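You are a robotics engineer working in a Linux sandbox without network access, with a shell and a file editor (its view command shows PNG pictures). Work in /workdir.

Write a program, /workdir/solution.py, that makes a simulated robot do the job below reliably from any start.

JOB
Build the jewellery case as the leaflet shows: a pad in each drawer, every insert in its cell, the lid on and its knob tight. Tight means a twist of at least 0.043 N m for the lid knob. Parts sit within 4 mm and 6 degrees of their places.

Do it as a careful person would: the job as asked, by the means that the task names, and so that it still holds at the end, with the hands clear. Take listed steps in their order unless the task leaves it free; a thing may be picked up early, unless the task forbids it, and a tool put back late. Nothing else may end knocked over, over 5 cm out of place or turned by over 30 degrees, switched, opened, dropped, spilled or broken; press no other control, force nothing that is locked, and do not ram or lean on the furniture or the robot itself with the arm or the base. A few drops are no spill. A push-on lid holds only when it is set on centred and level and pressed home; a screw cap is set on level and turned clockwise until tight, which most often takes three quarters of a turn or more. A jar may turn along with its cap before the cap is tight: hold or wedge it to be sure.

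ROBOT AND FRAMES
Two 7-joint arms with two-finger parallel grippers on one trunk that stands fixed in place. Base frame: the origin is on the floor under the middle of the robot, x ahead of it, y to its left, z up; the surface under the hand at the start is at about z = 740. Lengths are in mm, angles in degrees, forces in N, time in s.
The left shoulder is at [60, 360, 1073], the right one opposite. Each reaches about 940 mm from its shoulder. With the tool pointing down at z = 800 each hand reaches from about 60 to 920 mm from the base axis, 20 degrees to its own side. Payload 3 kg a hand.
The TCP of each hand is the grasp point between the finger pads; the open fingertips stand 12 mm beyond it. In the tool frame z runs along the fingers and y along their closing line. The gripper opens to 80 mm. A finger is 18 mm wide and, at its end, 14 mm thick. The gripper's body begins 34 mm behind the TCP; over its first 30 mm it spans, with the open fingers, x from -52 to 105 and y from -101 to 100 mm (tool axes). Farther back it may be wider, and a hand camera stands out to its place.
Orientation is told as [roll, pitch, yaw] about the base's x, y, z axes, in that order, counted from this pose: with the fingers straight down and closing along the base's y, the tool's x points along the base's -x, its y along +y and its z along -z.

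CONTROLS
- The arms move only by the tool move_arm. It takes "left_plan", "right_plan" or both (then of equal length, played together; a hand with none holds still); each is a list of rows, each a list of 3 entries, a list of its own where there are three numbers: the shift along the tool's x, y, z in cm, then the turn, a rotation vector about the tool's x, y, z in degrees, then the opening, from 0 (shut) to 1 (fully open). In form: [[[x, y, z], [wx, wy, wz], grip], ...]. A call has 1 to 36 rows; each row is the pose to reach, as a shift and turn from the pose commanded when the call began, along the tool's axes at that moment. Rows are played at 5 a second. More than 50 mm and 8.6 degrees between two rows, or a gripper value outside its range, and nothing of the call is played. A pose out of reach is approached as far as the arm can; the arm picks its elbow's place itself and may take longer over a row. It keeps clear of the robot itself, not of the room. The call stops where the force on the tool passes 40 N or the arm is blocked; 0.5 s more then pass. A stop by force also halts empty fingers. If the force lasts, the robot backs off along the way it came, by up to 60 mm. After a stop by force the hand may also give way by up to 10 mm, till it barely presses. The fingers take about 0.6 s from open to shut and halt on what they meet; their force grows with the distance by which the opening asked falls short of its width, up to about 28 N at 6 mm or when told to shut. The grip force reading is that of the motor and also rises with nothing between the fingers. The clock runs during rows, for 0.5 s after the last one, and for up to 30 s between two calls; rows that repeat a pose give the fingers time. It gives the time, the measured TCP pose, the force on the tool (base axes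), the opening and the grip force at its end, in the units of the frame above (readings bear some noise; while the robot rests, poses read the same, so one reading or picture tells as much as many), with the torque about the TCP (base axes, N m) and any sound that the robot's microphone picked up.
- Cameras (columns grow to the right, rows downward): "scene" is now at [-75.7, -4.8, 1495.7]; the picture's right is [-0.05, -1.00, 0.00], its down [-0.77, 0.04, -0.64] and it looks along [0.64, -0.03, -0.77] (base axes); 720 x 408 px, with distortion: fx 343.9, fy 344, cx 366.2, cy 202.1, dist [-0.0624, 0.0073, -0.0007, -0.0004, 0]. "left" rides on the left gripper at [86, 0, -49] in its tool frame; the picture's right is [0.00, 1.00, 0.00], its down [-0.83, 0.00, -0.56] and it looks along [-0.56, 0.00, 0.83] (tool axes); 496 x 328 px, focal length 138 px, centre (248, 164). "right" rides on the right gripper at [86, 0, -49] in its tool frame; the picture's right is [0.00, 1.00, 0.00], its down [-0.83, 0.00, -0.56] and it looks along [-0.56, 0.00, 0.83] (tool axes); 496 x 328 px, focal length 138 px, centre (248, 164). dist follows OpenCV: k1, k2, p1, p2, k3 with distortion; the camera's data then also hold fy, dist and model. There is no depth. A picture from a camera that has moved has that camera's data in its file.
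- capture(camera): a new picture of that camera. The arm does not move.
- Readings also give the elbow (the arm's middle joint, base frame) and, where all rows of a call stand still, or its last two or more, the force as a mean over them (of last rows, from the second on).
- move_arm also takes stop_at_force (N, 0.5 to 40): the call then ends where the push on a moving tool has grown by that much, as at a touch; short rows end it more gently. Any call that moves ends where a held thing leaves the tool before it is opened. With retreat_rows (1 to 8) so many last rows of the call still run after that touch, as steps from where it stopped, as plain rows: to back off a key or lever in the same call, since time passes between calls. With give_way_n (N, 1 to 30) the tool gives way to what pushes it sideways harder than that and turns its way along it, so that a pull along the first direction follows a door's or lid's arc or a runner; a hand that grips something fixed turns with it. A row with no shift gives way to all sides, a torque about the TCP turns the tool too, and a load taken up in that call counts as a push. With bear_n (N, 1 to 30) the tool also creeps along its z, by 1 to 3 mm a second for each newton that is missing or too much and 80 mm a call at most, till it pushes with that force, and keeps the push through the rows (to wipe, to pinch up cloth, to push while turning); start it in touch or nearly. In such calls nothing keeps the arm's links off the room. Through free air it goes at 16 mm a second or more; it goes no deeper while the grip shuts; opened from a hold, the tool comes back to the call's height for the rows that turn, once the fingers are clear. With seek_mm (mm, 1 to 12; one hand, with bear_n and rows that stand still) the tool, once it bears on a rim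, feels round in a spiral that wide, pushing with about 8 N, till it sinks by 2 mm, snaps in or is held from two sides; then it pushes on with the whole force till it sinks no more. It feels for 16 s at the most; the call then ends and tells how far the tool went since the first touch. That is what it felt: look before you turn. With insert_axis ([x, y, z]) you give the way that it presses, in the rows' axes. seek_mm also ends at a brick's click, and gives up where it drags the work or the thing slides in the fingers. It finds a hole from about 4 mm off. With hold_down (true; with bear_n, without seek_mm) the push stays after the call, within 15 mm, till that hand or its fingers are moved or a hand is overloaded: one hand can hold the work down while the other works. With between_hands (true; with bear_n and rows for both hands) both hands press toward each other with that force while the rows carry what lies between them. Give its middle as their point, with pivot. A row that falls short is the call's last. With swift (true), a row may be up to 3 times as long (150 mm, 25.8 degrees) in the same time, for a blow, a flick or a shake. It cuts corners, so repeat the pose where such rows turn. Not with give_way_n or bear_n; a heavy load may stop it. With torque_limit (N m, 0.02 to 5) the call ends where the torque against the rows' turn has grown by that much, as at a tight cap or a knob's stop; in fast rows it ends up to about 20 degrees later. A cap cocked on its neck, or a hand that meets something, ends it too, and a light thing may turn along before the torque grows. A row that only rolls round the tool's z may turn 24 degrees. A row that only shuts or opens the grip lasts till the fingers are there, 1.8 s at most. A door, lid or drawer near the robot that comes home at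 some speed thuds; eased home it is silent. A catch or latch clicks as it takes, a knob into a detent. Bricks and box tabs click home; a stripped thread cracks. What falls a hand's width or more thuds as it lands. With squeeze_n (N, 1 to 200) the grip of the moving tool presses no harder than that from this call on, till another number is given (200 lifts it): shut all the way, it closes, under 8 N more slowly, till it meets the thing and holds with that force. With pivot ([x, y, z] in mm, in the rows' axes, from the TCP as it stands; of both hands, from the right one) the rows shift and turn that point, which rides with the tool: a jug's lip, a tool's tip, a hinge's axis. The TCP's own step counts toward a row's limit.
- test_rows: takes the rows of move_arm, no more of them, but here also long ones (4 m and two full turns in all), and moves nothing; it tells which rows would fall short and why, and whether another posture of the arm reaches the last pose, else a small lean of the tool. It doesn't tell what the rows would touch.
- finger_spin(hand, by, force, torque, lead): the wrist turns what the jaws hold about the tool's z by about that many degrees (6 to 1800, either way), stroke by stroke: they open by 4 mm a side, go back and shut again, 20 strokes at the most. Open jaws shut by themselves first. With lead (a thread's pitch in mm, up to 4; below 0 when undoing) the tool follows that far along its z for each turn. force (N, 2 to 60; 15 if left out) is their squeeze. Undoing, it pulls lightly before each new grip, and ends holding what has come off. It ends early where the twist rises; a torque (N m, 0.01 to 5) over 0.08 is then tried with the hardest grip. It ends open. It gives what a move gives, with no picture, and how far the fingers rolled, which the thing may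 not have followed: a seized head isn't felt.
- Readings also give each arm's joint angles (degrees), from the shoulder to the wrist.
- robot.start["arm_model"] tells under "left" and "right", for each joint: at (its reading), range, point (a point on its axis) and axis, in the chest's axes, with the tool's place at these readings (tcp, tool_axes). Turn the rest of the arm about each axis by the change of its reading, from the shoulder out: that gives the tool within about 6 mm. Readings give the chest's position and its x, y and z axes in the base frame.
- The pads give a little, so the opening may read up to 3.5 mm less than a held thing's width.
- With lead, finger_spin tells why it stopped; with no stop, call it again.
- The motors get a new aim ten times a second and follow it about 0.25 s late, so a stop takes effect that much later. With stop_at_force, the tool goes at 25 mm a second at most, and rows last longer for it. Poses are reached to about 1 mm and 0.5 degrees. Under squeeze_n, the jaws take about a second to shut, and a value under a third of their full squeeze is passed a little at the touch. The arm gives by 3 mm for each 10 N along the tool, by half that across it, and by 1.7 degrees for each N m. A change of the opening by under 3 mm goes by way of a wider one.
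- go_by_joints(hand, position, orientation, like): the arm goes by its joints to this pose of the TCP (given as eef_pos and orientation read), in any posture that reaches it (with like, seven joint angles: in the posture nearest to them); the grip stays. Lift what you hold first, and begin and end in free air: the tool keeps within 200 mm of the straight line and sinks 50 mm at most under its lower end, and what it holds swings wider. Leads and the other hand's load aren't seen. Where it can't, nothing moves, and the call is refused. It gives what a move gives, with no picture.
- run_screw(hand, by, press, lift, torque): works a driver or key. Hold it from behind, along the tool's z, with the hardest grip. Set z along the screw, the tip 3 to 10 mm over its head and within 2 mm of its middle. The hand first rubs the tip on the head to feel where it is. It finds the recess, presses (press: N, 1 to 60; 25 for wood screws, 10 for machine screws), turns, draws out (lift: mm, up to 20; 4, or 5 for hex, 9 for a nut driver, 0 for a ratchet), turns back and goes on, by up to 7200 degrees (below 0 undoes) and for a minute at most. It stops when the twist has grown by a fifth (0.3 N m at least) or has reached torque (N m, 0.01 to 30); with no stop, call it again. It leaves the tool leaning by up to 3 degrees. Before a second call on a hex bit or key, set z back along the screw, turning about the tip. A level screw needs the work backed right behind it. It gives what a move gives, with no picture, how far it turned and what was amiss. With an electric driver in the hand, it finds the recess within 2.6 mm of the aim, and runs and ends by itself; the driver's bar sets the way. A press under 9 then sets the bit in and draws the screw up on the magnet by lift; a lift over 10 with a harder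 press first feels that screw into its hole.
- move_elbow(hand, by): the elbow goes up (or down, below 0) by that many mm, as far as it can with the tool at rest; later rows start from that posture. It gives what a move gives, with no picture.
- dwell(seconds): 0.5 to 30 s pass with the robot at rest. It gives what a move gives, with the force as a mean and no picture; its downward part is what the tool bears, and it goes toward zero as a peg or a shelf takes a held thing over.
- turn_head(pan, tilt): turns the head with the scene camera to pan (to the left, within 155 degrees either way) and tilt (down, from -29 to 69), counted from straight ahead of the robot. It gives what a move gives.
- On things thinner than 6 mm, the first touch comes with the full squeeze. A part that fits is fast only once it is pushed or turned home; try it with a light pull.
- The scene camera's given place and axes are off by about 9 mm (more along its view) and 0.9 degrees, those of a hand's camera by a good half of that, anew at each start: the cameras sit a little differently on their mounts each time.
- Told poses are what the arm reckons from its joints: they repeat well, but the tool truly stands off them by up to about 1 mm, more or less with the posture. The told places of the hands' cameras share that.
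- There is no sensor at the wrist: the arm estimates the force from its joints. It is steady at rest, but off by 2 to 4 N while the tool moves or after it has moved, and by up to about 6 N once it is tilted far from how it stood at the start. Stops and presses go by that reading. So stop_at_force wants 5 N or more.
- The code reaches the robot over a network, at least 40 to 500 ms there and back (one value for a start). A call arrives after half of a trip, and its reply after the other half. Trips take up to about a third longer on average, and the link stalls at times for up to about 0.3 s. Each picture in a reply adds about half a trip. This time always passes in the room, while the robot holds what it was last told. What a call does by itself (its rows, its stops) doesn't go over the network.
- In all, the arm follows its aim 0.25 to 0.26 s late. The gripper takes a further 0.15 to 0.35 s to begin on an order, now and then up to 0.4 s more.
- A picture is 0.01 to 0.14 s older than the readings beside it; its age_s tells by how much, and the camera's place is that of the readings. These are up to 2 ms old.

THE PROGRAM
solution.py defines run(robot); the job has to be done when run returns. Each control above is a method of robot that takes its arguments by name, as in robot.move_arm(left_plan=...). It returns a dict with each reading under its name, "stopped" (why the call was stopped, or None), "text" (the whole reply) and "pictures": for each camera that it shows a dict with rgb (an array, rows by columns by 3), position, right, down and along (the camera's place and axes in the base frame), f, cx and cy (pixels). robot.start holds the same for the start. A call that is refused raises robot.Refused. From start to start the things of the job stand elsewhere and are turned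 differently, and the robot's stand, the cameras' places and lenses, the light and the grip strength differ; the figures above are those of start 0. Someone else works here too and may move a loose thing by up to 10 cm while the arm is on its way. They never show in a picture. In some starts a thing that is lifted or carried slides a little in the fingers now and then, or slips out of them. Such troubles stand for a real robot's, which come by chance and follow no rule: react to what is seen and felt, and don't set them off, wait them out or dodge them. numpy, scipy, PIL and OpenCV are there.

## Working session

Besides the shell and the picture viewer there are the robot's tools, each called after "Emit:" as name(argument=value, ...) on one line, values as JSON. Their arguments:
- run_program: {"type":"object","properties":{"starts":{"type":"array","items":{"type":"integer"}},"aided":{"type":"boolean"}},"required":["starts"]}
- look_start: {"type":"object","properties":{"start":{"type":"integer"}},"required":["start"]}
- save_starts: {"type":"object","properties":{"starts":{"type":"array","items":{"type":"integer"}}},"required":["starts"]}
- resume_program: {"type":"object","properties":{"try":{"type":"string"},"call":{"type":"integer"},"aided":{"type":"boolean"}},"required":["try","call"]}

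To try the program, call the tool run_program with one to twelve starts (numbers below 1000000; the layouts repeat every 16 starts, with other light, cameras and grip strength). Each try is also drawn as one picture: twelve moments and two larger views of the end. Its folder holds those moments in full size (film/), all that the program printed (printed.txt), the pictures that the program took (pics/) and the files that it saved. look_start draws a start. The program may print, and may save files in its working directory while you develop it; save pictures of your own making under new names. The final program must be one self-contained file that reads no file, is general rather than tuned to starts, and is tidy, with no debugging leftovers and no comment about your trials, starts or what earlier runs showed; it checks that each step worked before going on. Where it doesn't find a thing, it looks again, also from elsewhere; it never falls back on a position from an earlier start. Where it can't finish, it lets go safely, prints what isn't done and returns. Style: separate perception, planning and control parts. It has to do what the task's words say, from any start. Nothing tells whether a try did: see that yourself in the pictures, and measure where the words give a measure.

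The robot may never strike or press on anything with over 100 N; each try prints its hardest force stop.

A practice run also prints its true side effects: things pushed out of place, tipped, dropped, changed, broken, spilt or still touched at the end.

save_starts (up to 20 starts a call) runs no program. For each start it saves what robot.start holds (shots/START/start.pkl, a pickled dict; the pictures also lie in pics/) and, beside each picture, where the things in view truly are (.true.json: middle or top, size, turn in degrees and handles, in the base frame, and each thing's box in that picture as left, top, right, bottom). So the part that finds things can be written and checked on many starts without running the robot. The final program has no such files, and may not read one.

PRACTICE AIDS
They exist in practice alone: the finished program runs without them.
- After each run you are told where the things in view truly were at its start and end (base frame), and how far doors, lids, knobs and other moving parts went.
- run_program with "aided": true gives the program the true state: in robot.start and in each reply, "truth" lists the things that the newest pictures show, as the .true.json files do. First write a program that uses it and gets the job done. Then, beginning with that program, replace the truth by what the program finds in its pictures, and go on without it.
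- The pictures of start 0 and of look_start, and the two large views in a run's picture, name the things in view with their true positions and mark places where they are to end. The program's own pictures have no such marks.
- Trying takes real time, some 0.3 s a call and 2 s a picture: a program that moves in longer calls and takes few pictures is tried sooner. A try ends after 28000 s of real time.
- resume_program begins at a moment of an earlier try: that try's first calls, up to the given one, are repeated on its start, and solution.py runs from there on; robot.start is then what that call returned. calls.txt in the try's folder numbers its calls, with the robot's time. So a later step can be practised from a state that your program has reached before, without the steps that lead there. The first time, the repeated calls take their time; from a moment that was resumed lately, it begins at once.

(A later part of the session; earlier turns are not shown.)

```bash
cd /workdir && cat src/40_reach.py src/42_plan.py
```

```text
# ======================================================================================== planning

LONGEST_STRETCH = 695.0


class Reach:
    """Which tool poses an arm can take, and the ways between them."""

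    def __init__(self, start, name):
        model = start["arm_model"][name]
        self.shoulder = np.add(start["chest position"], model["point"][1])
        self.side = 1.0 if name == "left" else -1.0
        low, high = model["range"][6]
        sense = -np.sign(np.dot(model["axis"][6], model["tool_axes"][2]))
        self.wrist_middle, self.wrist_span = sense * (low + high) / 2, (high - low) / 2

    def bearing(self, pose):
        x, y = pose[:2, 3] - self.shoulder[:2]
        return np.degrees(np.arctan2(y, x))

    def wrist_turn(self, pose):
        """The last joint's angle, counted from the middle of its range."""
        return wrap(tool_yaw(pose) - self.bearing(pose) - self.wrist_middle)

    def stretch(self, pose):
        """The distance from the shoulder to the wrist."""
        axis = pose[:3, 2]
        to_flange = pose[:3, 3] - 210 * axis - self.shoulder
        outward = to_flange - (to_flange @ axis) * axis
        return np.linalg.norm(to_flange - 88 * outward / np.linalg.norm(outward))

    def cost(self, pose):
        """Grows as the pose nears the arm's limits; infinite beyond them."""
        sideways_lean = np.degrees(np.arcsin((turn(z=-self.bearing(pose)) @ pose)[1, 2]))
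        wrist_room = self.wrist_span - abs(self.wrist_turn(pose)) - 1.3 * abs(sideways_lean)
        stretch = self.stretch(pose)
        if not 225 < stretch < LONGEST_STRETCH or wrist_room < 14:
            return np.inf
        return max(0.0, stretch - 620) / 60 + max(0.0, 35 - wrist_room) / 20

    def leg(self, start, goal, step=45.0):
        """Rows on a straight line that speed up and slow down gently, turning the way the wrist allows."""
        yaws = [self.wrist_turn(pose) + self.bearing(pose) + self.wrist_middle for pose in (start, goal)]
        ends = np.array([np.r_[to_vector(turn(z=-yaw) @ pose @ TOOL_DOWN)[3:5], yaw, pose[:3, 3]]
                         for yaw, pose in zip(yaws, (start, goal))])
        change = ends[1] - ends[0]
        count = int(np.ceil(max(np.linalg.norm(change[3:]) / step, np.linalg.norm(change[:3]) / 7.5, 1)))
        speeds = np.convolve(np.ones(count), np.ones(min(count, 3)))
        states = ends[0] + np.cumsum(speeds)[:, None] / speeds.sum() * change
        return [standing(*state[3:], state[2]) @ turn(*state[:2]) @ TOOL_DOWN for state in states]


def lattice(xs, ys, z, pitch=7.0):
    x, y = (np.linspace(low, high, int(np.ceil((high - low) / pitch)) + 1) for low, high in (xs, ys))
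    return np.array(list(itertools.product(x, y, [z])))


BODY_POINTS = np.concatenate([
    lattice((-23, 23), (-101, 101), -34), lattice((-33, 33), (-103, 103), -65, 12),
    lattice((-54, -23), (-20, 20), -42), lattice((23, 70), (-8, 8), -62), lattice((70, 110), (-24, 24), -44),
    lattice((-50, 50), (-100, 100), -110, 25), lattice((-60, 60), (-60, 60), -200, 40)])
FINGER_POINTS = np.concatenate([lattice((-9, 9), (0, 14), TIP), lattice((-10, 10), (14, 19), -8), lattice((-11, 11), (19, 27), -24)])


def hand_points(opening):
    """Points on the underside of the gripper, in the tool frame."""
    finger = FINGER_POINTS + (0, opening / 2, 0)
    return np.concatenate([BODY_POINTS, finger, finger * (1, -1, 1)])


def base_points(shape):
    low, high = shape.vertices.min(axis=0), shape.vertices.max(axis=0)
    return lattice((low[0], high[0]), (low[1], high[1]), 0, 12)


class Space:
    """How high the table is covered, leaving out some things and those that ride on them."""

    def __init__(self, bench, without=()):
        heights = bench.ground.heights.copy()
        things = bench.without(without).things
        for corners in sorted((apply(thing.pose, thing.shape.vertices) for thing in things), key=lambda c: c[:, 2].max()):
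            WHOLE_TABLE.paint(heights, corners, float(corners[:, 2].max()))
        heights = np.maximum(heights, bench.ground.heights)
        self.tight, self.wide = (cv2.dilate(heights, np.ones((size, size), np.uint8)) for size in (3, 9))

    def clearance(self, points):
        """The least height of the points over what lies under or beside them."""
        return (points[:, 2] - self.wide[WHOLE_TABLE.cells(points)]).min()

    def cost(self, points):
        cells = WHOLE_TABLE.cells(points)
        if (points[:, 2] - self.tight[cells]).min() < 1.4:
            return np.inf
        return float((points[:, 2] - self.wide[cells]).min() < 1.4)


class Grasp:
    """A way to hold a part: the fingertips at a spot of its frame, closing across the given width.

    With a skew the open fingers come down turned by that angle, and the part turns to them as they shut."""

    def __init__(self, spot, yaw, width, pitch=0.0, skew=0.0, cost=0.0):
        x, y, self.tips = spot
        lean, twist = np.radians([abs(pitch), abs(skew)])
        self.pose = tool_pose((x, y, self.tips + 9 * np.sin(lean) + 5 * np.cos(lean)), yaw, pitch) @ shift(z=5 - TIP)
        self.width, self.skew = width, turn(z=skew)
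        self.opening = min((width + 18 * np.sin(twist)) / np.cos(twist) + 11, FULL_OPENING)
        self.cost = cost + abs(pitch) / 20 + abs(skew) / 12
        self.points = hand_points(self.opening)

    def on(self, thing):
        """The tool's pose when the fingers shut on the thing."""
        return thing.pose @ self.skew @ self.pose


def block_grasps(shape, tips, **options):
    return [Grasp((0, 0, tips), yaw, shape.size[1 - yaw // 90 % 2], **options) for yaw in (0, 90, 180, 270)]


def fitting_grasps(shape):
    """The grasps with which a part can be put in its place."""
    if shape is PAD:
        return [Grasp((0, y, 9), yaw, 45, cost=abs(y) / 20) for y in (0, -15, 15) for yaw in (90, 270)]
    if shape is DRAWER:
        return [Grasp((0, -28, 18), 90, DRAWER_SIZE[0], pitch=-8)]
    if shape is LONG_DIVIDER:
        return [Grasp((0, 0, 16), yaw, 2.4) for yaw in (0, 180)]
    if shape is SHORT_DIVIDER:
        return [Grasp((x, 0, 16), yaw, 2.4) for x in (-20, 20) for yaw in (0, 180)]
    if shape is ROLL:
        return [Grasp((0, 0, 9), yaw, shape.size[0]) for yaw in (90, 270)]
    if shape is STUD_PAD:
        return block_grasps(shape, 9)
    if shape is PILLOW:
        return block_grasps(shape, 12)
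    if shape is LID:
        return [Grasp((0, 0, 14.2), yaw, 5, cost=0.5 * bool(yaw % 180)) for yaw in range(0, 360, 30)]
    if shape is KNOB:
        return [Grasp((0, 0, 9), yaw, 23.2) for yaw in range(0, 360, 30)]
    return []


def moving_grasps(shape):
    """The grasps with which a part can be moved on the table."""
    grasps = []
    for pitch in (0, 15, -15, 30, -30):
        if shape is CASE:
            grasps += [Grasp((x, side * (CASE_SIZE[1] / 2 - 3), 45), yaw, 6, pitch, cost=abs(x) / 10)
                       for x in (0, -12, 12) for side in (-1, 1) for yaw in (0, 180)]
        elif shape in (PAD, DRAWER):
            grasps += [Grasp((0, y, shape.height / 4), yaw, shape.size[0], pitch, cost=abs(y) / 25)
                       for y in (0, -20, 20, -38, 38) for yaw in (90, 270)]
            if shape is DRAWER:
                grasps += [Grasp((0, DRAWER_SIZE[1] / 2 - 0.9, 19), yaw, 1.8, pitch, cost=2) for yaw in (0, 180)]
        elif shape is ROLL:
            grasps += block_grasps(shape, 3, pitch=pitch)
            grasps += [Grasp((0, 0, 3), yaw, shape.size[1], pitch, skew) for yaw in (0, 180) for skew in (-45, -30, -15, 15, 30, 45)]
        elif shape in (STUD_PAD, PILLOW):
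            grasps += [grasp for skew in (0, -20, 20) for grasp in block_grasps(shape, shape.height / 4, pitch=pitch, skew=skew)]
        elif shape is KNOB:
            grasps += [Grasp((0, 0, 9), yaw, 23.2, pitch) for yaw in range(0, 360, 20)]
        elif shape is LID and abs(pitch) < 20:
            grasps += [Grasp((0, 0, 13.6), yaw, 5, pitch, cost=abs(pitch) / 10) for yaw in range(0, 360, 30)]
    return grasps


SHAPES = (CASE, DRAWER, PAD, LONG_DIVIDER, SHORT_DIVIDER, ROLL, STUD_PAD, PILLOW, LID, KNOB)
FITTING_GRASPS = {shape: fitting_grasps(shape) for shape in SHAPES}
MOVING_GRASPS = {shape: moving_grasps(shape) for shape in SHAPES}
DRAGS = {shape: [Grasp((0, 0, shape.height), yaw, 0, pitch) for yaw in range(0, 360, 30) for pitch in (0, 15, -15)]
         for shape in (PAD, STUD_PAD, PILLOW)}
DRAWER_LEFT_OUT = 42.0
DROPPED_IN = (PAD, ROLL, STUD_PAD, PILLOW)      # these leave no room for the fingers, which stay over the rim
SQUEEZE = {DRAWER: 9, PILLOW: 6}                # in N; other parts bear the whole grip


class Place:
    """Where a part belongs: its seat in a host, and the height of the rim over which it goes in.

    A part whose seat is close to a wall goes in that far off it along y."""

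    def __init__(self, name, shape, host, seat, rim, off_wall=0.0):
        self.name, self.shape, self.host, self.seat, self.rim, self.off_wall = name, shape, host, seat, rim, off_wall
        self.part = None

    def way(self, grasp, seat):
        """The part's poses in the host's frame: just before it enters, once it is in, and where the fingers let go."""
        if self.shape is DRAWER:
            return [shift(0, -out, lift) @ seat for out, lift in ((DRAWER_SIZE[1] + 4, 1.4), (DRAWER_SIZE[1] - 14, 1.4), (DRAWER_LEFT_OUT, 1))]
        depth = self.rim - seat[2, 3]
        release = raised(seat, depth + 1.2 - grasp.tips if self.shape in DROPPED_IN else 0)
        return [shift(y=self.off_wall) @ pose for pose in (raised(seat, depth + 3), release)] + [release]

    def seats(self):
        return [self.seat @ turn(z=angle) for angle in self.shape.symmetry]


def leaflet_places(case, drawers, lid):
    """The places in the leaflet's order."""
    rim, cell_x, cell_y = CASE_SIZE[2], 52.8, 25.1
    places = [Place("a pad in a drawer", PAD, drawer, shift(z=DRAWER_FLOOR), DRAWER_SIZE[2]) for drawer in drawers]
    places += [Place("a drawer in its bay", DRAWER, case, shift(bay * BAY_PITCH, (DRAWER_SIZE[1] - CASE_SIZE[1]) / 2, BAY_FLOOR), rim)
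               for bay in (0, -1, 1)]
    places += [Place("the long divider", LONG_DIVIDER, case, shift(z=TRAY_FLOOR), rim)]
    places += [Place("a short divider", SHORT_DIVIDER, case, standing(x, 0, TRAY_FLOOR, 90), rim) for x in (-SLOT_X, SLOT_X)]
    places += [Place("a ring roll", ROLL, case, shift(-cell_x, 16 * side - cell_y, TRAY_FLOOR), rim, -2 * side)
               for side in (-1, 1, 0)]
    places += [Place("a stud pad", STUD_PAD, case, shift(x, -cell_y, TRAY_FLOOR), rim) for x in (0, cell_x)]
    places += [Place("a watch pillow", PILLOW, case, shift(x, cell_y, TRAY_FLOOR), rim) for x in (0, cell_x)]
    return places + [Place("the lid", LID, case, shift(z=rim - LID_SKIRT), rim),
                     Place("the knob", KNOB, lid, shift(z=STUD_TOP - 3), STUD_TOP)]


Plan = collections.namedtuple("Plan", "cost arm thing grasp goal")
LANE = Shape("lane", [box(200, (-185, -50), (0, 1), "none")])
CASE_ROOM = Shape("room round the case", [box(*(CASE_SIZE[:2] + 50), (0, 1), "none")])


def in_lane(points):
    """Whether points of the case's frame lie where the drawers go in."""
    return (np.abs(points[..., 0]) < 100) & (points[..., 1] < 0) & (points[..., 1] > -185)


def cheapest(plans):
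    return min(plans, key=lambda plan: plan.cost, default=None)


class Planner:
    """Chooses the arm, the grasp and, where things must make room, free places for them."""

    def __init__(self, bench, arms):
        self.bench, self.arms = bench, arms

    @staticmethod
    def pose_cost(arm, tool, grasp, space):
        cost = arm.reach.cost(tool)
        return cost + space.cost(apply(tool, grasp.points)) if cost < np.inf else cost

    def picks(self, thing, grasps, space=None):
        """The ways to pick a thing up, as plans without a goal."""
        space = space or Space(self.bench, [thing.host or thing])
        plans = [Plan(grasp.cost + self.pose_cost(arm, grasp.on(thing), grasp, space), arm, thing, grasp, None)
                 for grasp in grasps for arm in self.arms]
        return sorted((plan for plan in plans if plan.cost < np.inf), key=lambda plan: plan.cost)

    def deliver(self, place, picks, space):
        """The best of the picks, completed by the seat in which it can put the thing, or None."""
        best = None
        for pick, seat in itertools.product(picks, place.seats()):
            if best is not None and pick.cost >= best.cost:
                break
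            cost = pick.cost + max(self.pose_cost(pick.arm, place.host.pose @ pose @ pick.grasp.pose, pick.grasp, space)
                                   for pose in place.way(pick.grasp, seat))
            if cost < (np.inf if best is None else best.cost):
                best = pick._replace(cost=cost, goal=seat)
        return best

    def direct(self, thing, place):
        """The best way to take a thing to its place in one go, or None."""
        picks = self.picks(thing, FITTING_GRASPS[thing.shape])
        return self.deliver(place, picks, Space(self.bench, [thing, place.host])) if picks else None

    def can_serve(self, place):
        """Whether some arm could put a part in that place."""
        picks = [Plan(0, arm, None, grasp, None) for arm in self.arms for grasp in FITTING_GRASPS[place.shape]]
        return self.deliver(place, picks, Space(self.bench, [place.host])) is not None

    def put_down(self, picks, pose, space):
        """The best of the picks with which the thing can be stood at a pose, or None."""
        plans = [pick._replace(cost=pick.cost + self.pose_cost(pick.arm, pose @ pick.grasp.pose, pick.grasp, space), goal=pose)
                 for pick in picks]
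        return cheapest(plan for plan in plans if plan.cost < np.inf)

    def free_spots(self, thing, reserved):
        """Poses on the table that leave room round the thing, the roomy and near ones first."""
        taken = np.zeros(WHOLE_TABLE.x.shape, np.uint8)
        for other in self.bench.things + reserved:
            if other is not thing and not other.rides(thing):
                WHOLE_TABLE.paint(taken, apply(other.pose, other.shape.vertices))
        room = np.minimum(ndimage.distance_transform_edt(taken == 0) * WHOLE_TABLE.cell, self.bench.ground.room)
        centres = np.c_[WHOLE_TABLE.x[::6, ::6].ravel(), WHOLE_TABLE.y[::6, ::6].ravel()]
        centres = centres[room[WHOLE_TABLE.cells(centres)] > thing.shape.size[:2].min() / 2 + 8]
        spots = []
        for yaw in range(0, 360, 30):
            outline = apply(turn(z=yaw), base_points(thing.shape))[:, :2]
            least = room[WHOLE_TABLE.cells(centres[:, None] + outline)].min(axis=1)
            costs = (40 - least.clip(0, 40)) / 8 + np.linalg.norm(centres - thing.position[:2], axis=1) / 200
            spots += [(cost, x, y, yaw) for cost, (x, y) in zip(costs[least > 10], centres[least > 10])]
        return sorted(spots)

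    def move_aside(self, thing, reserved, onward):
        """A way to move a thing to a free spot from which onward() gives a plan for it, or None."""
        picks, start, best = self.picks(thing, MOVING_GRASPS[thing.shape])[:12], thing.pose, None
        space = Space(self.bench, [thing])
        for spot_cost, x, y, yaw in self.free_spots(thing, reserved) if picks else ():
            if best is not None and spot_cost + picks[0].cost + 1 > best.cost:
                break
            thing.pose = standing(x, y, TABLE_Z, yaw)
            plan = self.put_down(picks, thing.pose, space)
            after = plan and onward()
            if after is not None and (best is None or spot_cost + plan.cost + after.cost < best.cost):
                best = plan._replace(cost=spot_cost + plan.cost + after.cost)
        thing.pose = start
        return best

    def set_down(self, held, reserved):
        """A way to stand the thing of a plan, which is in the hand, on a free spot, or None."""
        space = Space(self.bench, [held.thing])
        for _, x, y, yaw in self.free_spots(held.thing, reserved):
            plan = self.put_down([held._replace(cost=0)], standing(x, y, TABLE_Z, yaw), space)
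            if plan and plan.cost < 0.5:
                return plan
        return None

    def drag(self, thing):
        """A way to draw a flat thing with the shut fingertips to where it can be picked up, or None."""
        picks, start, space = self.picks(thing, DRAGS.get(thing.shape, []))[:6], thing.pose, Space(self.bench, [thing])
        outline, best = apply(start, base_points(thing.shape)) + (0, 0, 2), None
        for heading in np.radians(np.arange(0, 360, 20)) if picks else ():
            for distance in range(10, 130, 10):
                step = shift(distance * np.cos(heading), distance * np.sin(heading))
                plan = self.put_down(picks, step @ start, space)
                if not plan or space.cost(apply(step, outline)) == np.inf or self.bench.ground.room_at(apply(step, outline)).min() < 3:
                    break
                thing.pose = plan.goal
                after = self.picks(thing, MOVING_GRASPS[thing.shape], space)
                if after and (best is None or plan.cost + after[0].cost + distance / 100 < best.cost):
                    best = plan._replace(cost=plan.cost + after[0].cost + distance / 100)
        thing.pose = start
        return best

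    def movable(self, thing):
        return bool(self.picks(thing, MOVING_GRASPS[thing.shape]) or self.drag(thing))

    def rough_sites(self, case, with_lane):
        """Poses for the case on the bare table, those with the fewest things in the way first."""
        things = [thing for thing in self.bench.things if thing.host is None and thing is not case]
        outlines = [apply(thing.pose, base_points(thing.shape))[:, :2] for thing in things]
        centres = np.array(list(itertools.product(np.arange(360.0, 760, 20), np.arange(-260.0, 261, 20))))
        choices = [(case.position[None, :2], yaw_of(case.pose), 0.0)] + [(centres, yaw, 1.5) for yaw in range(0, 360, 15)]
        sites = []
        for spots, yaw, cost in choices:
            axes = turn(z=yaw)[:2, :2]
            corners = [(x, y) for x in (-90, 0, 90) for y in (60, -60, -165 if with_lane else 0)]
            costs = cost + np.where(self.bench.ground.room_at(spots[:, None] + corners @ axes.T).min(axis=1) > 4, 0, np.inf)
            for arm in self.arms:
                costs = costs + (np.linalg.norm(spots - arm.reach.shoulder[:2], axis=1) - 620).clip(0) / 50
            for thing, outline in zip(things, outlines):
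                local = (outline - spots[:, None]) @ axes
                beside = (np.abs(local) - CASE_SIZE[:2] / 2).max(axis=2).min(axis=1)
                blocks = (beside < 14) | with_lane & in_lane(local).any(axis=1)
                costs = costs + np.where(blocks, {RACK: np.inf, LID: 2.5}.get(thing.shape, 1.2), 0.3 * (beside < 45))
            sites += [(cost, x, y, yaw) for cost, (x, y) in zip(costs, spots) if cost < np.inf]
        return sorted(sites)

    def in_the_way(self, case, site, with_lane):
        """The loose things that must be moved before the case can be filled at that site."""
        start, blockers = case.pose, []
        case.pose = site
        for thing in self.bench.loose():
            local = apply(inverse(site) @ thing.pose, base_points(thing.shape))[:, :2]
            if thing is not case and ((np.abs(local) - CASE_SIZE[:2] / 2).max(axis=1).min() < 14 * (gap(start, site)[0] > 1)
                                      or with_lane and in_lane(local).any()
                                      or not self.picks(thing, FITTING_GRASPS[thing.shape] + DRAGS.get(thing.shape, []))
                                      and not self.picks(thing, MOVING_GRASPS[thing.shape])):
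                blockers.append(thing)
        case.pose = start
        return blockers

    def site_cost(self, case, site, places, with_lane):
        """How much work it is to do the places with the case at that site."""
        blockers = self.in_the_way(case, site, with_lane)
        cleared = Planner(self.bench.without(blockers), self.arms)
        cost = sum({LID: 2.5}.get(thing.shape, 1.2) + 20 * (not self.movable(thing)) for thing in blockers)
        if gap(case.pose, site)[0] > 1:
            move = cleared.put_down(cleared.picks(case, MOVING_GRASPS[CASE]), site, Space(cleared.bench, [case]))
            cost += 1.5 + move.cost if move else np.inf
        start, spare = case.pose, [thing for thing in cleared.bench.things if thing.host is None or thing.host.shape is RACK]
        case.pose = site
        for place in places if cost < np.inf else ():
            thing = next((thing for thing in spare if thing.shape is place.shape), None)
            plan = thing and cleared.direct(thing, place)
            spare = [other for other in spare if other is not thing]
            if plan:
                cost += min(plan.cost, 3) / 3
            elif place.host is case and not cleared.can_serve(place):
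                cost = np.inf
                break
            elif thing:
                cost += 1.2
        case.pose = start
        return cost

    def site(self, case, places, with_lane):
        """The best pose for the case in which to do the remaining places, or None."""
        tried, best = [], (np.inf, None)
        for rough, x, y, yaw in self.rough_sites(case, with_lane):
            if len(tried) >= (14 if best[0] < 20 else 60):
                break
            if all(np.hypot(x - u, y - v) > 45 or abs(wrap(yaw - w)) > 25 for u, v, w in tried):
                tried.append((x, y, yaw))
                site = standing(x, y, TABLE_Z, yaw)
                best = min(best, (self.site_cost(case, site, places, with_lane), site), key=lambda pair: pair[0])
        note("site", len(tried), best[0], None if best[1] is None else (best[1][:2, 3], yaw_of(best[1])))
        return best[1]

    def cruise(self, arm, goal, load):
        """The height at which the tool, with what it holds, clears everything on its way to the goal."""
        points = hand_points(max(arm.opening, arm.grip))
        if load is not None:
            points = np.concatenate([points, apply(load.seat, base_points(load.shape))])
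        space = Space(self.bench, [] if load is None else [load])
        return max(pose[2, 3] - space.clearance(apply(pose, points)) for pose in [arm.aim] + arm.reach.leg(arm.aim, goal, 15)) + 14

    def lookout(self, arm, tool, top, backs=(50, 25, 0)):
        """A pose over the given one from which the camera looks nearly straight down at that spot."""
        away = -tool[:3, 0] * (1, 1, 0) / np.linalg.norm(tool[:2, 0])
        pose = raised(tool, max(top + 65, TABLE_Z + 110) - tool[2, 3])
        space, points = Space(self.bench, [arm.tool]), hand_points(FULL_OPENING)
        for back in backs:
            look = make_pose(away * back) @ pose
            lift = max(0.0, 12 - space.clearance(apply(look, points)))
            if lift < 25 and arm.reach.cost(raised(look, lift)) < np.inf:
                break
        return raised(look, lift)
```

```bash
cd /workdir && cat src/50_arm.py src/60_build.py
```

```text
# ========================================================================================= control


class Trouble(Exception):
    """A step didn't work."""


class Dropped(Trouble):
    """What an arm held has left its fingers."""


class Arm:
    """One arm with its gripper and its camera."""

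    def __init__(self, robot, name):
        self.robot, self.name = robot, name
        self.reach = Reach(robot.start, name)
        self.tool = Thing(hand_shape(FULL_OPENING), np.eye(4))
        self.read(robot.start)
        self.aim, self.grip = self.pose, min(self.opening, FULL_OPENING)
        self.camera = Camera(robot.start["pictures"][name], self.pose)
        self.load, self.held_opening, self.parked = None, 0.0, False

    def read(self, reply):
        angles = Rotation.from_euler("xyz", reply[self.name + "_orientation"], degrees=True)
        self.pose = self.tool.pose = make_pose(reply[self.name + "_eef_pos"], angles.as_matrix()) @ TOOL_DOWN
        self.opening = reply[self.name + "_opening"]
        self.force = np.array(reply[self.name + "_wrist_force"], float)
        self.reply = reply

    def send(self, poses, **options):
        """One call with a row for each pose. True if the last one was reached without a stop."""
        steps = [to_vector(inverse(self.aim) @ pose) for pose in poses]
        rows = [[(step[:3] / 10).tolist(), step[3:].tolist(), self.grip / FULL_OPENING] for step in steps]
        self.read(self.robot.move_arm(**{self.name + "_plan": rows}, **options))
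        distance, angle = gap(poses[-1], self.pose)
        reached = not self.reply["stopped"] and distance < 6 and angle < 3
        self.aim = poses[-1] if reached and "bear_n" not in options else self.pose
        return reached

    def play(self, poses, grip=None, **options):
        """Plays rows through the poses. True if the last one was reached without a stop."""
        self.grip = self.grip if grip is None else float(np.clip(grip, 0, FULL_OPENING))
        reached = True
        while poses and reached:
            count = next((k + 1 for k, pose in enumerate(poses[:36]) if gap(self.aim, pose)[1] > 130), 36)
            reached, poses = self.send(poses[:count], **options), poses[count:]
        if self.load is not None:
            if "left the tool" in (self.reply["stopped"] or ""):
                self.send([self.aim] * 5)
            if self.opening < self.held_opening / 2:
                raise Dropped(f"the {self.load.shape.name} slipped out of the fingers")
        return reached

    def go(self, *goals, grip=None, step=45.0, rest=0, **options):
        """Straight legs through the goals, with so many still rows at the end."""
        poses = [self.aim]
        for goal in goals:
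            poses += self.reach.leg(poses[-1], goal, step)
        return self.play(poses[1:] + [poses[-1]] * rest, grip, **options)

    def arrive(self, goal, run_up, points, tries=5):
        """Comes to the goal by way of the run-up, and again with a corrected aim while the joints'
        friction leaves the points (in the tool frame) off to the side."""
        aim, direction = goal, run_up / np.linalg.norm(run_up)
        for _ in range(tries):
            if not self.go(make_pose(run_up) @ aim, aim, step=10, rest=3):
                return False
            error = apply(self.pose, points) - apply(goal, points)
            note("arrive", np.abs(error).max(axis=0))
            if np.abs(error - np.outer(error @ direction, direction)).max() < 0.35:
                break
            aim = aim @ between(np.eye(4), inverse(self.pose) @ goal, 0.8)
        return True

    def feel(self, move, force=7.0, step=3.0):
        """Shifts the tool, stopping at a touch. Returns by how much it fell short."""
        start, length = self.aim, np.linalg.norm(move)
        before, count = self.pose[:3, 3], int(np.ceil(length / step))
        self.play([make_pose(move * k / count) @ start for k in range(1, count + 1)], stop_at_force=force)
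        note("feel", move, self.pose[:3, 3] - before, self.force, bool(self.reply["stopped"]))
        return length - (self.pose[:3, 3] - before) @ move / length

    def press(self, force, **options):
        """Bears straight down with that force."""
        down = self.aim[:3, :3].T @ -UP
        self.play([self.aim] * 8, bear_n=force, insert_axis=down.tolist(), **options)
        note("press", force, options, self.pose[:3, 3], self.force, _told(self.reply))

    def set_grip(self, opening, squeeze=200):
        self.play([self.aim], opening, squeeze_n=squeeze)

    def look(self):
        picture = self.robot.capture(camera=self.name)["pictures"][self.name]
        return View(picture, self.camera, self.pose, self.opening)


SURVEY = [(600, 200, 960, 70, -10), (620, 130, 1020, 0, 15), (620, 400, 1020, 0, 15), (600, 250, 960, -90, 0), (600, 230, 960, -180, 10)]
STRAIGHT_DOWN = (80, 50, 25, 0)


class Builder:
    """Does the steps of the job."""

    def __init__(self, robot):
        self.robot, self.bench = robot, Bench()
        self.arms = [Arm(robot, "left"), Arm(robot, "right")]
        self.planner = Planner(self.bench, self.arms)
        self.case, self.places = None, []

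    # ------------------------------------------------------------------------------------- moving

    def park(self, arm):
        if not arm.parked:
            spot = shift(400, arm.reach.side * 540, 1050)
            yaw = tool_yaw(arm.aim) - arm.reach.bearing(arm.aim) + arm.reach.bearing(spot)
            self.travel(arm, tool_pose(spot[:3, 3], yaw), parking=True)
            arm.parked = True

    def travel(self, arm, goal, grip=None, parking=False, rest=0):
        """Takes the tool to the goal over everything on the table."""
        for other in self.arms:
            if other is not arm and not parking:
                self.park(other)
        arm.parked = False
        for _ in range(3):
            level = self.planner.cruise(arm, goal, arm.load) if self.bench.ground else 0
            way = [raised(pose, level - pose[2, 3]) for pose in (arm.aim, goal) if pose[2, 3] < level - 0.5]
            if arm.go(*way, goal, grip=grip, rest=rest):
                return
            note("travel failed", gap(goal, arm.pose), arm.reply["stopped"])
        raise Trouble(f"the {arm.name} arm didn't get there")

    # ------------------------------------------------------------------------------------ looking

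    def survey(self):
        views = []
        for arm in self.arms:
            for x, y, z, yaw, pitch in SURVEY:
                self.travel(arm, tool_pose((x, arm.reach.side * y, z), arm.reach.side * yaw, pitch), FULL_OPENING, rest=3)
                views.append(arm.look())
        missing = self.bench.take_stock(views)
        if missing:
            raise Trouble("not found: " + ", ".join(shape.name for shape in missing))
        self.case = self.bench.all(CASE)[0]
        for side in (1, -1):
            if not face_case(self.case, views):
                views += self.side_view(side)
        face_case(self.case, views)
        self.places = leaflet_places(self.case, self.bench.all(DRAWER), self.bench.all(LID)[0])

    def side_view(self, side):
        """A slanting view of one of the case's long sides, if an arm can get one."""
        space, points = Space(self.bench), hand_points(FULL_OPENING)
        for distance, yaw, arm in itertools.product((90, 50), (0, 45, -45), self.arms):
            tool = self.case.pose @ tool_pose((0, side * (55 + distance), 130), yaw - side * 90)
            if arm.reach.cost(tool) < np.inf and space.clearance(apply(tool, points)) > 15:
                self.travel(arm, tool, rest=3)
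                return [arm.look()]
        return []

    def look_down(self, arm, tool, top, grip=None, backs=(50, 25, 0)):
        self.travel(arm, self.planner.lookout(arm, tool, top, backs), grip, rest=3)
        return arm.look()

    def locate(self, arm, thing, view):
        """Measures a thing on the table anew, and searches round about if it has gone."""
        if not self.bench.measure_standing(thing, view):
            views = [view]
            while not self.bench.search(thing, views):
                if len(views) == 3:
                    raise Trouble(f"the {thing.shape.name} is nowhere to be seen")
                views.append(self.look_down(arm, arm.aim, TABLE_Z + 80 + 50 * len(views), backs=(0,)))
            return False
        self.bench.keep_track(view, thing)
        return True

    # ------------------------------------------------------------------------------------ handling

    def pick(self, plan):
        """Picks the thing up. False if it turns out to stand otherwise than planned for."""
        arm, thing, grasp = plan.arm, plan.thing, plan.grasp
        expected, top = thing.pose, thing.position[2] + thing.shape.height
        view = self.look_down(arm, grasp.on(thing), top, max(grasp.opening, 40), STRAIGHT_DOWN[thing.shape is not PILLOW:])
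        if thing.host is not None:
            self.bench.measure(thing.host, view, ON_TABLE)
            self.bench.measure(thing, view, (2, 1, 0, 0.5, 0, 1))
        elif not self.locate(arm, thing, view):
            return False
        distance, angle = gap(expected, thing.pose)
        if distance > 6 or angle > 8 or thing.shape is PILLOW and self.bench.lengthwise[thing] < 1.2:
            return False
        goal = grasp.on(thing)
        above = raised(goal, thing.shape.height - grasp.tips + 6)
        self.travel(arm, above, grasp.opening, rest=1)
        if arm.feel(goal[:3, 3] - arm.pose[:3, 3], 8, 5) < 2.5:
            arm.set_grip(0, SQUEEZE.get(thing.shape, 200))
            if thing.shape is PILLOW:
                arm.play([arm.aim] * 6)
            note("grip", thing, arm.opening, grasp.width, arm.reply[arm.name + "_gripper_force"])
            least = grasp.width / 2 if thing.shape is PILLOW else max(grasp.width - 4, 0.4)
            if least < arm.opening < grasp.width + 2:
                offset = to_vector(inverse(goal) @ arm.pose) * (1, 0, 1, 0, 1, 0)
                thing.host, thing.seat = arm.tool, inverse(grasp.pose @ from_vector(offset))
                arm.load, arm.held_opening = thing, arm.opening
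                return True
            arm.set_grip(max(grasp.opening, arm.opening + 5))
        note("pick failed")
        arm.go(above)
        return False

    def let_go(self, arm, host, width):
        thing, arm.load = arm.load, None
        thing.ride(host)
        arm.set_grip(width + 7)

    def stand(self, plan):
        """Stands the held thing on the table."""
        arm, thing = plan.arm, plan.thing
        goal = plan.goal @ inverse(thing.seat)
        self.travel(arm, raised(goal, 10))
        arm.feel(-10.3 * UP)
        self.let_go(arm, None, plan.grasp.width + 2)
        thing.pose = plan.goal
        arm.go(raised(arm.aim, thing.shape.height - plan.grasp.tips + 12))

    def set_down(self, plan):
        """Stands the held thing on a free spot near by."""
        plan = self.planner.set_down(plan, self.reserved())
        if plan is None:
            raise Trouble("there is no room to set a part down")
        self.stand(plan)

    def drag(self, plan):
        arm, thing = plan.arm, plan.thing
        start = thing.pose
        self.locate(arm, thing, self.look_down(arm, plan.grasp.on(thing), TABLE_Z + thing.shape.height, 0))
        if gap(start, thing.pose)[0] > 6:
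            return
        self.travel(arm, raised(plan.grasp.on(thing), 6))
        arm.feel(-9 * UP, 5, 2)
        move = make_pose(plan.goal[:3, 3] - thing.position)
        arm.play(arm.reach.leg(arm.aim, move @ arm.aim, 8), bear_n=5)
        note("drag", arm.pose[:3, 3], arm.force, arm.reply["stopped"])
        thing.pose = move @ thing.pose
        arm.go(raised(arm.aim, 15))

    def move_aside(self, thing, reserved, onward):
        for _ in range(6):
            plan = self.planner.move_aside(thing, reserved, onward)
            note("aside", thing, plan and (plan.cost, plan.arm.name, plan.goal[:2, 3]))
            if plan is None:
                plan = self.planner.drag(thing)
                if plan is None:
                    break
                self.drag(plan)
            elif self.pick(plan):
                return self.stand(plan)
        raise Trouble(f"the {thing.shape.name} can't be moved")

    # ------------------------------------------------------------------------------------ fitting

    def sight(self, plan, place):
        """Looks at the place from above with the part in the hand. False if the plan doesn't hold any more."""
        arm, host = plan.arm, place.host
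        base, before = host.host or host, host.pose
        tool = host.pose @ place.way(plan.grasp, plan.goal)[0] @ plan.grasp.pose
        view = self.look_down(arm, tool, host.position[2] + place.rim, backs=STRAIGHT_DOWN[place.shape is not ROLL:])
        if base is not host:
            self.bench.measure(host, view, (10, 10, 0.3, 0, 0, 10))
        elif not self.locate(arm, host, view) or gap(before, host.pose)[0] > 10:
            return False
        if place.shape is ROLL:
            for other in self.places:
                if other.part is not None and other.shape is ROLL:
                    self.bench.measure(other.part, view, (1, 3, 0, 0, 0, 2), (4, 2.5, 1.5))
        return place.shape is PILLOW or self.bench.measure_held(plan.thing, view)

    def line_up(self, plan, place):
        """Holds the part just outside its place, corrected by a look at both from close by."""
        arm, thing, host = plan.arm, plan.thing, place.host
        entry, inside, _ = place.way(plan.grasp, plan.goal)
        move = (host.pose @ inside - host.pose @ entry)[:3, 3]
        run_up = -12 * move / np.linalg.norm(move)
        self.travel(arm, make_pose(run_up) @ host.pose @ entry @ inverse(thing.seat))
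        arm.go(host.pose @ entry @ inverse(thing.seat), step=10, rest=3)
        view = arm.look()
        self.bench.measure(host, view, (1, 1, 0.03, 0, 0, 0.5), (4, 2.5, 1.5))
        if place.shape is not PILLOW:
            self.bench.measure_held(thing, view)
        arm.arrive(host.pose @ entry @ inverse(thing.seat), run_up, apply(thing.seat, thing.shape.vertices))

    def lower_in(self, plan, place):
        """Lowers the part into its place, feeling round if it meets the rim. True if it got in."""
        arm, thing, host = plan.arm, plan.thing, place.host
        _, inside, release = (host.pose @ pose for pose in place.way(plan.grasp, plan.goal))

        def short():
            return thing.position[2] - inside[2, 3]

        arm.feel(-(short() + (0 if place.shape in DROPPED_IN else 3)) * UP, 7, 2.5)
        if short() > 2 and place.shape is not ROLL:
            arm.press(8, seek_mm=2.5)
        note("short", short())
        if short() > 2:
            return False
        if place.off_wall:
            start, move = arm.pose, (release - inside)[:3, 3]
            for _ in range(2):
                rest = move * (1 - (arm.pose - start)[:3, 3] @ move / (move @ move))
                arm.go(make_pose(rest) @ arm.aim, rest=2)
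                note("sideways", move, (arm.pose - start)[:3, 3])
        return True

    def press_down(self, arm, thing, rim):
        """Presses on a part with the shut fingertips. Returns by how much it stands too high."""
        top = thing.position[2] + thing.shape.height
        arm.go(raised(arm.aim, rim + thing.shape.height + 4 + TIP - arm.aim[2, 3]))
        arm.set_grip(0)
        for _ in range(2):
            arm.feel((top + TIP - 3 - arm.pose[2, 3]) * UP, 7, 3)
            excess = arm.pose[2, 3] - TIP - top
            if excess < 1.5:
                break
        note("excess", thing, excess)
        arm.go(raised(arm.aim, rim + 20 + TIP - arm.aim[2, 3]))
        return excess

    def fit_insert(self, plan, place):
        arm, thing = plan.arm, plan.thing
        if not self.lower_in(plan, place):
            return False
        note("look", arm.look())
        self.let_go(arm, place.host, plan.grasp.width)
        thing.seat = plan.goal
        if place.shape in DROPPED_IN:
            self.press_down(arm, thing, place.host.position[2] + place.rim)
        return True

    def fit_drawer(self, plan, place):
        arm, drawer, case = plan.arm, plan.thing, place.host
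        entry, inside, release = (case.pose @ pose for pose in place.way(plan.grasp, plan.goal))
        arm.feel((inside - entry)[:3, 3], 8, 4)
        self.bench.measure(case, arm.look(), ON_TABLE, (12, 8, 4, 2.5, 1.5))
        self.bench.measure_held(drawer, arm.look())
        depth = (inverse(case.pose) @ drawer.pose)[1, 3] - place.way(plan.grasp, plan.goal)[0][1, 3]
        note("depth", depth)
        if depth < 10:
            arm.go(make_pose((entry - inside)[:3, 3] * 1.5) @ arm.aim, step=10)
            return False
        arm.feel((release - inside)[:3, 3], 8, 5)
        self.let_go(arm, case, plan.grasp.width)
        drawer.seat = plan.goal
        self.push_home(arm, drawer)
        return True

    def push_home(self, arm, drawer):
        front = drawer.pose @ tool_pose((0, -DRAWER_SIZE[1] / 2 - 10.6, 22 + TIP + 1), 90, -8)
        back = drawer.pose[:3, 1] * -(DRAWER_LEFT_OUT + 20)
        arm.go(raised(arm.aim, 20))
        arm.go(raised(make_pose(back) @ front, 20), grip=0, rest=3)
        arm.go(make_pose(back) @ front)
        arm.feel(-back * (1 + 2 / np.linalg.norm(back)), 8, 5)
        arm.go(make_pose(back / 8) @ arm.aim)

    def fit_lid(self, plan, place):
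        arm, lid = plan.arm, plan.thing
        self.lower_in(plan, place)
        for force in (10, 15, 20):
            arm.press(force)
            note("lid", (inverse(place.host.pose) @ lid.pose)[:3, 3])
        self.let_go(arm, place.host, plan.grasp.width)
        return True

    def fit_knob(self, plan, place):
        arm, knob = plan.arm, plan.thing
        arm.feel(-12 * UP, 6, 1.5)
        note("knob", (inverse(place.host.pose) @ knob.pose)[:3, 3], arm.look())
        for _ in range(3):
            arm.read(self.robot.finger_spin(hand=arm.name, by=720, force=15, torque=0.06, lead=0.8))
            note("spin", (inverse(place.host.pose) @ knob.pose)[:3, 3], _told(arm.reply))
            arm.aim, arm.grip = arm.pose, arm.opening
            if "twist" in arm.reply["text"]:
                break
        self.let_go(arm, place.host, plan.grasp.width)
        return True

    def put_in(self, plan, place):
        """Takes the held part to its place. False if it had to be set down instead."""
        arm, thing = plan.arm, plan.thing
        fit = {DRAWER: self.fit_drawer, LID: self.fit_lid, KNOB: self.fit_knob}.get(place.shape, self.fit_insert)
        for _ in range(1 if place.shape is ROLL else 3):
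            if not self.sight(plan, place):
                break
            self.line_up(plan, place)
            if fit(plan, place):
                arm.go(raised(arm.aim, 30))
                view = self.look_down(arm, arm.aim, place.host.position[2] + place.rim, 60, STRAIGHT_DOWN)
                self.bench.measure(place.host, view, (30, 30, 0.3, 0, 0, 30))
                seat = thing.seat
                self.bench.measure(thing, view, (3, 3, 3, 3, 3, 3), (4, 2.5, 1.5))
                thing.seat = seat
                place.part = thing
                return
        self.set_down(plan)

    # ------------------------------------------------------------------------------------- the job

    def open_places(self):
        return [place for place in self.places if place.part is None]

    def needs_lane(self):
        return any(place.shape is DRAWER for place in self.open_places())

    def reserved(self, site=None):
        """The room that must stay free round the case."""
        site = self.case.pose if site is None else site
        return [Thing(CASE_ROOM, site)] + [Thing(LANE, site)] * self.needs_lane()

    def set_up_case(self):
        case, places = self.case, self.open_places()
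        site = self.planner.site(case, places, self.needs_lane())
        if site is None:
            raise Trouble("there is no room for the case")
        stays = gap(site, case.pose)[0] < 1
        for thing in self.planner.in_the_way(case, site, self.needs_lane()):
            def onward():
                start, case.pose = case.pose, site
                place = next(place for place in places if place.shape is thing.shape)
                plan = self.planner.direct(thing, place)
                case.pose = start
                return plan
            self.move_aside(thing, self.reserved(site), onward)
        while not stays:
            plan = self.planner.put_down(self.planner.picks(case, MOVING_GRASPS[CASE]), site, Space(self.bench, [case]))
            if self.pick(plan):
                return self.stand(plan)

    def fill(self, place):
        spare = [thing for thing in self.bench.all(place.shape) if thing.host is None or thing.host.shape is RACK]
        plan = cheapest(filter(None, (self.planner.direct(thing, place) for thing in spare)))
        note("fill", place.name, plan and (plan.cost, plan.arm.name, plan.thing.position))
        if plan is None:
            self.move_aside(spare[0], self.reserved(), lambda: self.planner.direct(spare[0], place))
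        elif self.pick(plan):
            self.put_in(plan, place)

    def find_dropped(self):
        for arm in self.arms:
            if arm.load is not None:
                thing, arm.load = arm.load, None
                thing.ride(None)
                note("DROPPED", thing, thing.position)
                thing.pose = standing(*thing.position[:2], TABLE_Z, yaw_of(thing.pose))
                self.locate(arm, thing, self.look_down(arm, arm.aim, TABLE_Z + 70, 60))

    def build(self):
        if self.case is None:
            self.survey()
            checkpoint(self)
        sited, tries = any(place.part for place in self.places), collections.Counter()
        while self.open_places():
            place = self.open_places()[0]
            tries[place] += 1
            if tries[place] > 10:
                raise Trouble(f"{place.name} doesn't go in")
            try:
                if not sited:
                    self.set_up_case()
                    sited = True
                else:
                    self.fill(place)
            except Dropped:
                self.find_dropped()
            checkpoint(self)
        for arm in self.arms:
            self.park(arm)


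def run(robot):
    Builder(robot).build()
```

```bash
cd /workdir && cat dev/debug.py dev/lib.py lg.sh tmp/ov.py; ls runs
```

```text
# ---- development only
import pickle, os, sys, types, io, time, traceback
np.set_printoptions(precision=2, suppress=True, linewidth=200)
_S = dict(calls=0, t=0, looks=0, bench=None)
_log = open("log.txt", "w")
_SHAPES = {s.name: s for s in (CASE, LID, KNOB, FULL_RACK, DRAWER, PAD, ROLL, STUD_PAD, PILLOW, RACK, LONG_DIVIDER, SHORT_DIVIDER)}


def _fmt(a):
    if isinstance(a, Thing): return a.shape.name
    if isinstance(a, View): return "v%d" % getattr(a, "n", -1)
    if isinstance(a, (float, np.floating)): return "%.2f" % a
    if isinstance(a, (tuple, list)): return "(" + ",".join(_fmt(b) for b in a) + ")"
    return str(a)


def _told(reply):
    return [l[:230] for l in reply["text"].split("\n") if l and not l.startswith(("left_", "right_", "chest", "head", "t:"))]


def note(*a):
    _log.write("[%d %.0f] " % (_S["calls"], _S["t"]) + " ".join(_fmt(b) for b in a) + "\n"); _log.flush()
    if isinstance(a[-1], View) and hasattr(a[-1], "n"):
        pickle.dump([(t.shape.name, t.pose) for t in _S["bench"].things], open("look%03d.after" % a[-1].n, "wb"))


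class _Proxy:
    def __init__(self, robot): self._r, self.start = robot, robot.start
    def __getattr__(self, name):
        def call(**kw):
            reply = getattr(self._r, name)(**kw)
            _S["calls"] += 1; _S["t"] = reply.get("t", _S["t"]); _S["reply"] = reply
            if reply.get("stopped") and name != "finger_spin" and "stop_at_force" not in kw: note("STOPPED", reply["stopped"])
            extra = [l for l in reply["text"].split("\n") if l.lower().startswith(("sound", "heard", "micro"))]
            if extra: note("SOUND", *extra)
            return reply
        return call


_look = Arm.look
def _dev_look(self):
    view = _look(self); view.n = _S["looks"]; _S["looks"] += 1
    things = [(t.shape.name, t.pose) for t in _S["bench"].things]
    pickle.dump(dict(pic=_S["reply"]["pictures"][self.name], pose=self.pose, op=self.opening, arm=self.name, cam=dict(self.camera.__dict__),
                     things=things, call=_S["calls"], truth=_S["reply"].get("truth")), open("look%03d.pkl" % view.n, "wb"))
    return view
Arm.look = _dev_look


class _P(pickle.Pickler):
    def persistent_id(self, o):
        if isinstance(o, _Proxy): return "robot"
        if isinstance(o, Shape) and o.name in _SHAPES: return o.name
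        if isinstance(o, type) and globals().get(o.__name__) is o and o.__module__ == __name__: return "class " + o.__name__


def checkpoint(builder):
    note("CHECKPOINT")
    for arm in builder.arms: arm.reply = {k: v for k, v in arm.reply.items() if k != "pictures"}
    _P(open("state%d.pkl" % _S["calls"], "wb")).dump((builder, _S["calls"], _S["looks"]))


def run(robot):
    robot = _Proxy(robot)
    if "arm_model" not in robot.start or robot.start["t"] > 0:
        class U(pickle.Unpickler):
            def persistent_load(self, i): return robot if i == "robot" else globals()[i[6:]] if i.startswith("class ") else _SHAPES[i]
        builder, _S["calls"], _S["looks"] = U(open("/workdir/runs/" + RESUME + ".pkl", "rb")).load()
    else:
        builder = Builder(robot)
    _S["bench"] = builder.bench
    t0 = time.process_time()
    try:
        globals().get("experiment", Builder.build)(builder)
    except Exception:
        note("EXC", traceback.format_exc()[-900:]); print(traceback.format_exc()[-150:])
    note("cpu", time.process_time() - t0)
import sys,time,glob,json,pickle,os
for f in sorted(glob.glob('/workdir/src/*.py')): exec(compile(open(f).read(),f,'exec'))
exec(open('/workdir/dev/vis.py').read())
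def rd(r,n):
    return make_pose(r[n+'_eef_pos'],Rotation.from_euler('xyz',r[n+'_orientation'],degrees=True).as_matrix())@TOOL_DOWN
def survey(s,run='006'):
    d=pickle.load(open(glob.glob(f'/workdir/runs/{run}*_start{s}/survey.pkl')[0],'rb')); st=d['start']
    cams={n:Camera(st['pictures'][n],rd(st,n)) for n in('left','right')}
    vs=[]
    for v in sorted(d['views'],key=lambda v:abs(tool_yaw(v['pose']))+abs(v['pose'][1,3])/100):
        w=View(v['pic'],cams[v['arm']],v['pose'],v['op'],Bench()); w.raw=v; vs.append(w)
    return vs,cams,st
def truth(s):
    return json.load(open(glob.glob(f'/workdir/shots/{s%16}/pics/*scene.true.json')[0]))['things']
SH={x.name:x for x in(CASE,LID,KNOB,FULL_RACK,DRAWER,PAD,ROLL,STUD_PAD,PILLOW,RACK,LONG_DIVIDER,SHORT_DIVIDER)}
def solved(s):
    vs,cams,st=survey(s); a,b=pickle.load(open(f'/workdir/tmp/found{s}.pkl','rb'))
    for n in cams: cams[n].mount=b[n]
    return vs,cams,st,[Thing(SH[n],p) for n,p in a]
def g8(a,lo=0,hi=1): return cv2.cvtColor((soft(a,lo,hi)*255).astype(np.uint8)[::-1,::-1].copy(),cv2.COLOR_GRAY2BGR)
def note(*a): pass
class FakeArm:
    def __init__(s,st,n): s.name=n; s.reach=Reach(st,n)
def bench(s):
    a,g,st=pickle.load(open(f'/workdir/tmp/bench{s}.pkl','rb')); th=[Thing(SH[n],p) for n,p,h in a]
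    for t,(n,p,h) in zip(th,a): t.host=None if h is None else th[h]
    G=Ground.__new__(Ground); G.__dict__=g
    return Bench(th,G),st
def look(run,n,after=False):
    d=pickle.load(open(f'/workdir/runs/{run}/look{n:03d}.pkl','rb'))
    c=Camera.__new__(Camera); c.__dict__=d['cam']
    v=View(d['pic'],c,d['pose'],d['op'],Bench([Thing(SH[a],p) for a,p in d['things']],ground(run))); v.raw=d
    th=pickle.load(open(f'/workdir/runs/{run}/look{n:03d}.after','rb')) if after else d['things']
    return v,[Thing(SH[a],p) for a,p in th]
def raw(v,sc=1): return cv2.resize(np.asarray(v.raw['pic']['rgb'])[:,:,2::-1].copy(),None,fx=sc,fy=sc,interpolation=cv2.INTER_CUBIC)
def survey2(run,n=10):
    "fresh (uncalibrated) survey views of a run"
    cams={}; vs=[]
    for k in range(n):
        d=pickle.load(open(f'/workdir/runs/{run}/look{k:03d}.pkl','rb'))
        if d['arm'] not in cams:
            c=Camera.__new__(Camera); c.told_mount=c.mount=d['cam']['told_mount']; c.table_colour=None; cams[d['arm']]=c
        v=View(d['pic'],cams[d['arm']],d['pose'],d['op'],Bench()); v.raw=d; vs.append(v)
    return vs,cams

class _U(pickle.Unpickler):
    def persistent_load(self,i): return None if i=='robot' else globals()[i[6:]] if i.startswith('class ') else SH[i]
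def state(run,call=None):
    fs=sorted(glob.glob(f'/workdir/runs/{run}/state*.pkl'),key=lambda f:int(f.split('state')[1][:-4]))
    return _U(open(fs[0] if call is None else f'/workdir/runs/{run}/state{call}.pkl','rb')).load()[0]
_G={}
def ground(run):
    if run not in _G:
        try: _G[run]=state(run).bench.ground
        except Exception: _G[run]=None
    return _G[run]
def _told(r): return ''
def checkpoint(b): pass
#!/bin/bash
# lg.sh run [from-call] [to-call] [exclude-regex]
awk -v a=${2:-0} -v b=${3:-9999} '{c=substr($1,2)+0; if(substr($1,1,1)=="[" && c>=a && c<=b) print}' /workdir/runs/$1/log.txt | grep -v "CHECKPOINT\|${4:-arrive}" | sed 's/  */ /g; s/\[ /[/g; s/ \]/]/g; s/-0\. /0 /g; s/ 0\. / 0 /g;s/ 0\. / 0 /g; s/^\[\([0-9]*\) [0-9]*\]/\1/' | cut -c1-${W:-150}
exec(open('/workdir/dev/lib.py').read())
# ov.py cols run:n[:names] ...
ims=[]
for a in sys.argv[2:]:
    run,n,*names=a.split(':')
    v,th=look(run,int(n),os.path.exists(f'/workdir/runs/{run}/look{int(n):03d}.after'))
    if names:
        near=[t for t in th if np.linalg.norm(t.position[:2]-v.tool[:2,3])<200]
        sel=[min([t for t in th if t.shape.name.startswith(k.replace('_',' ').rstrip('.')) and (not k.endswith('.') or t.shape.name==k[:-1])],key=lambda t:np.linalg.norm(t.position-v.tool[:3,3])) for k in names[0].split(',')]
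        ims.append(overlay(v,sel,near,2,False)[:560,96:896] if not os.environ.get("Z") else overlay(v,sel,near,5,True))
    else: ims.append(raw(v,2)[:560,96:896])
c=int(sys.argv[1]); w=min(800,1920//c); sheet(ims,'/workdir/tmp/o.png',c,w,int(w*.7))
002_start1
003_start1
004_start1
005_start0
005_start2
005_start3
005_start4
005_start5
005_start6
005_start7
005_start8
006_start0
006_start1
006_start2
006_start3
006_start4
006_start5
006_start6
006_start7
007_start5
008_start2
008_start5
008_start6
009_start2
010_start10
010_start11
010_start12
010_start13
010_start14
010_start15
010_start8
010_start9
011_start2
011_start6
011_start9
```

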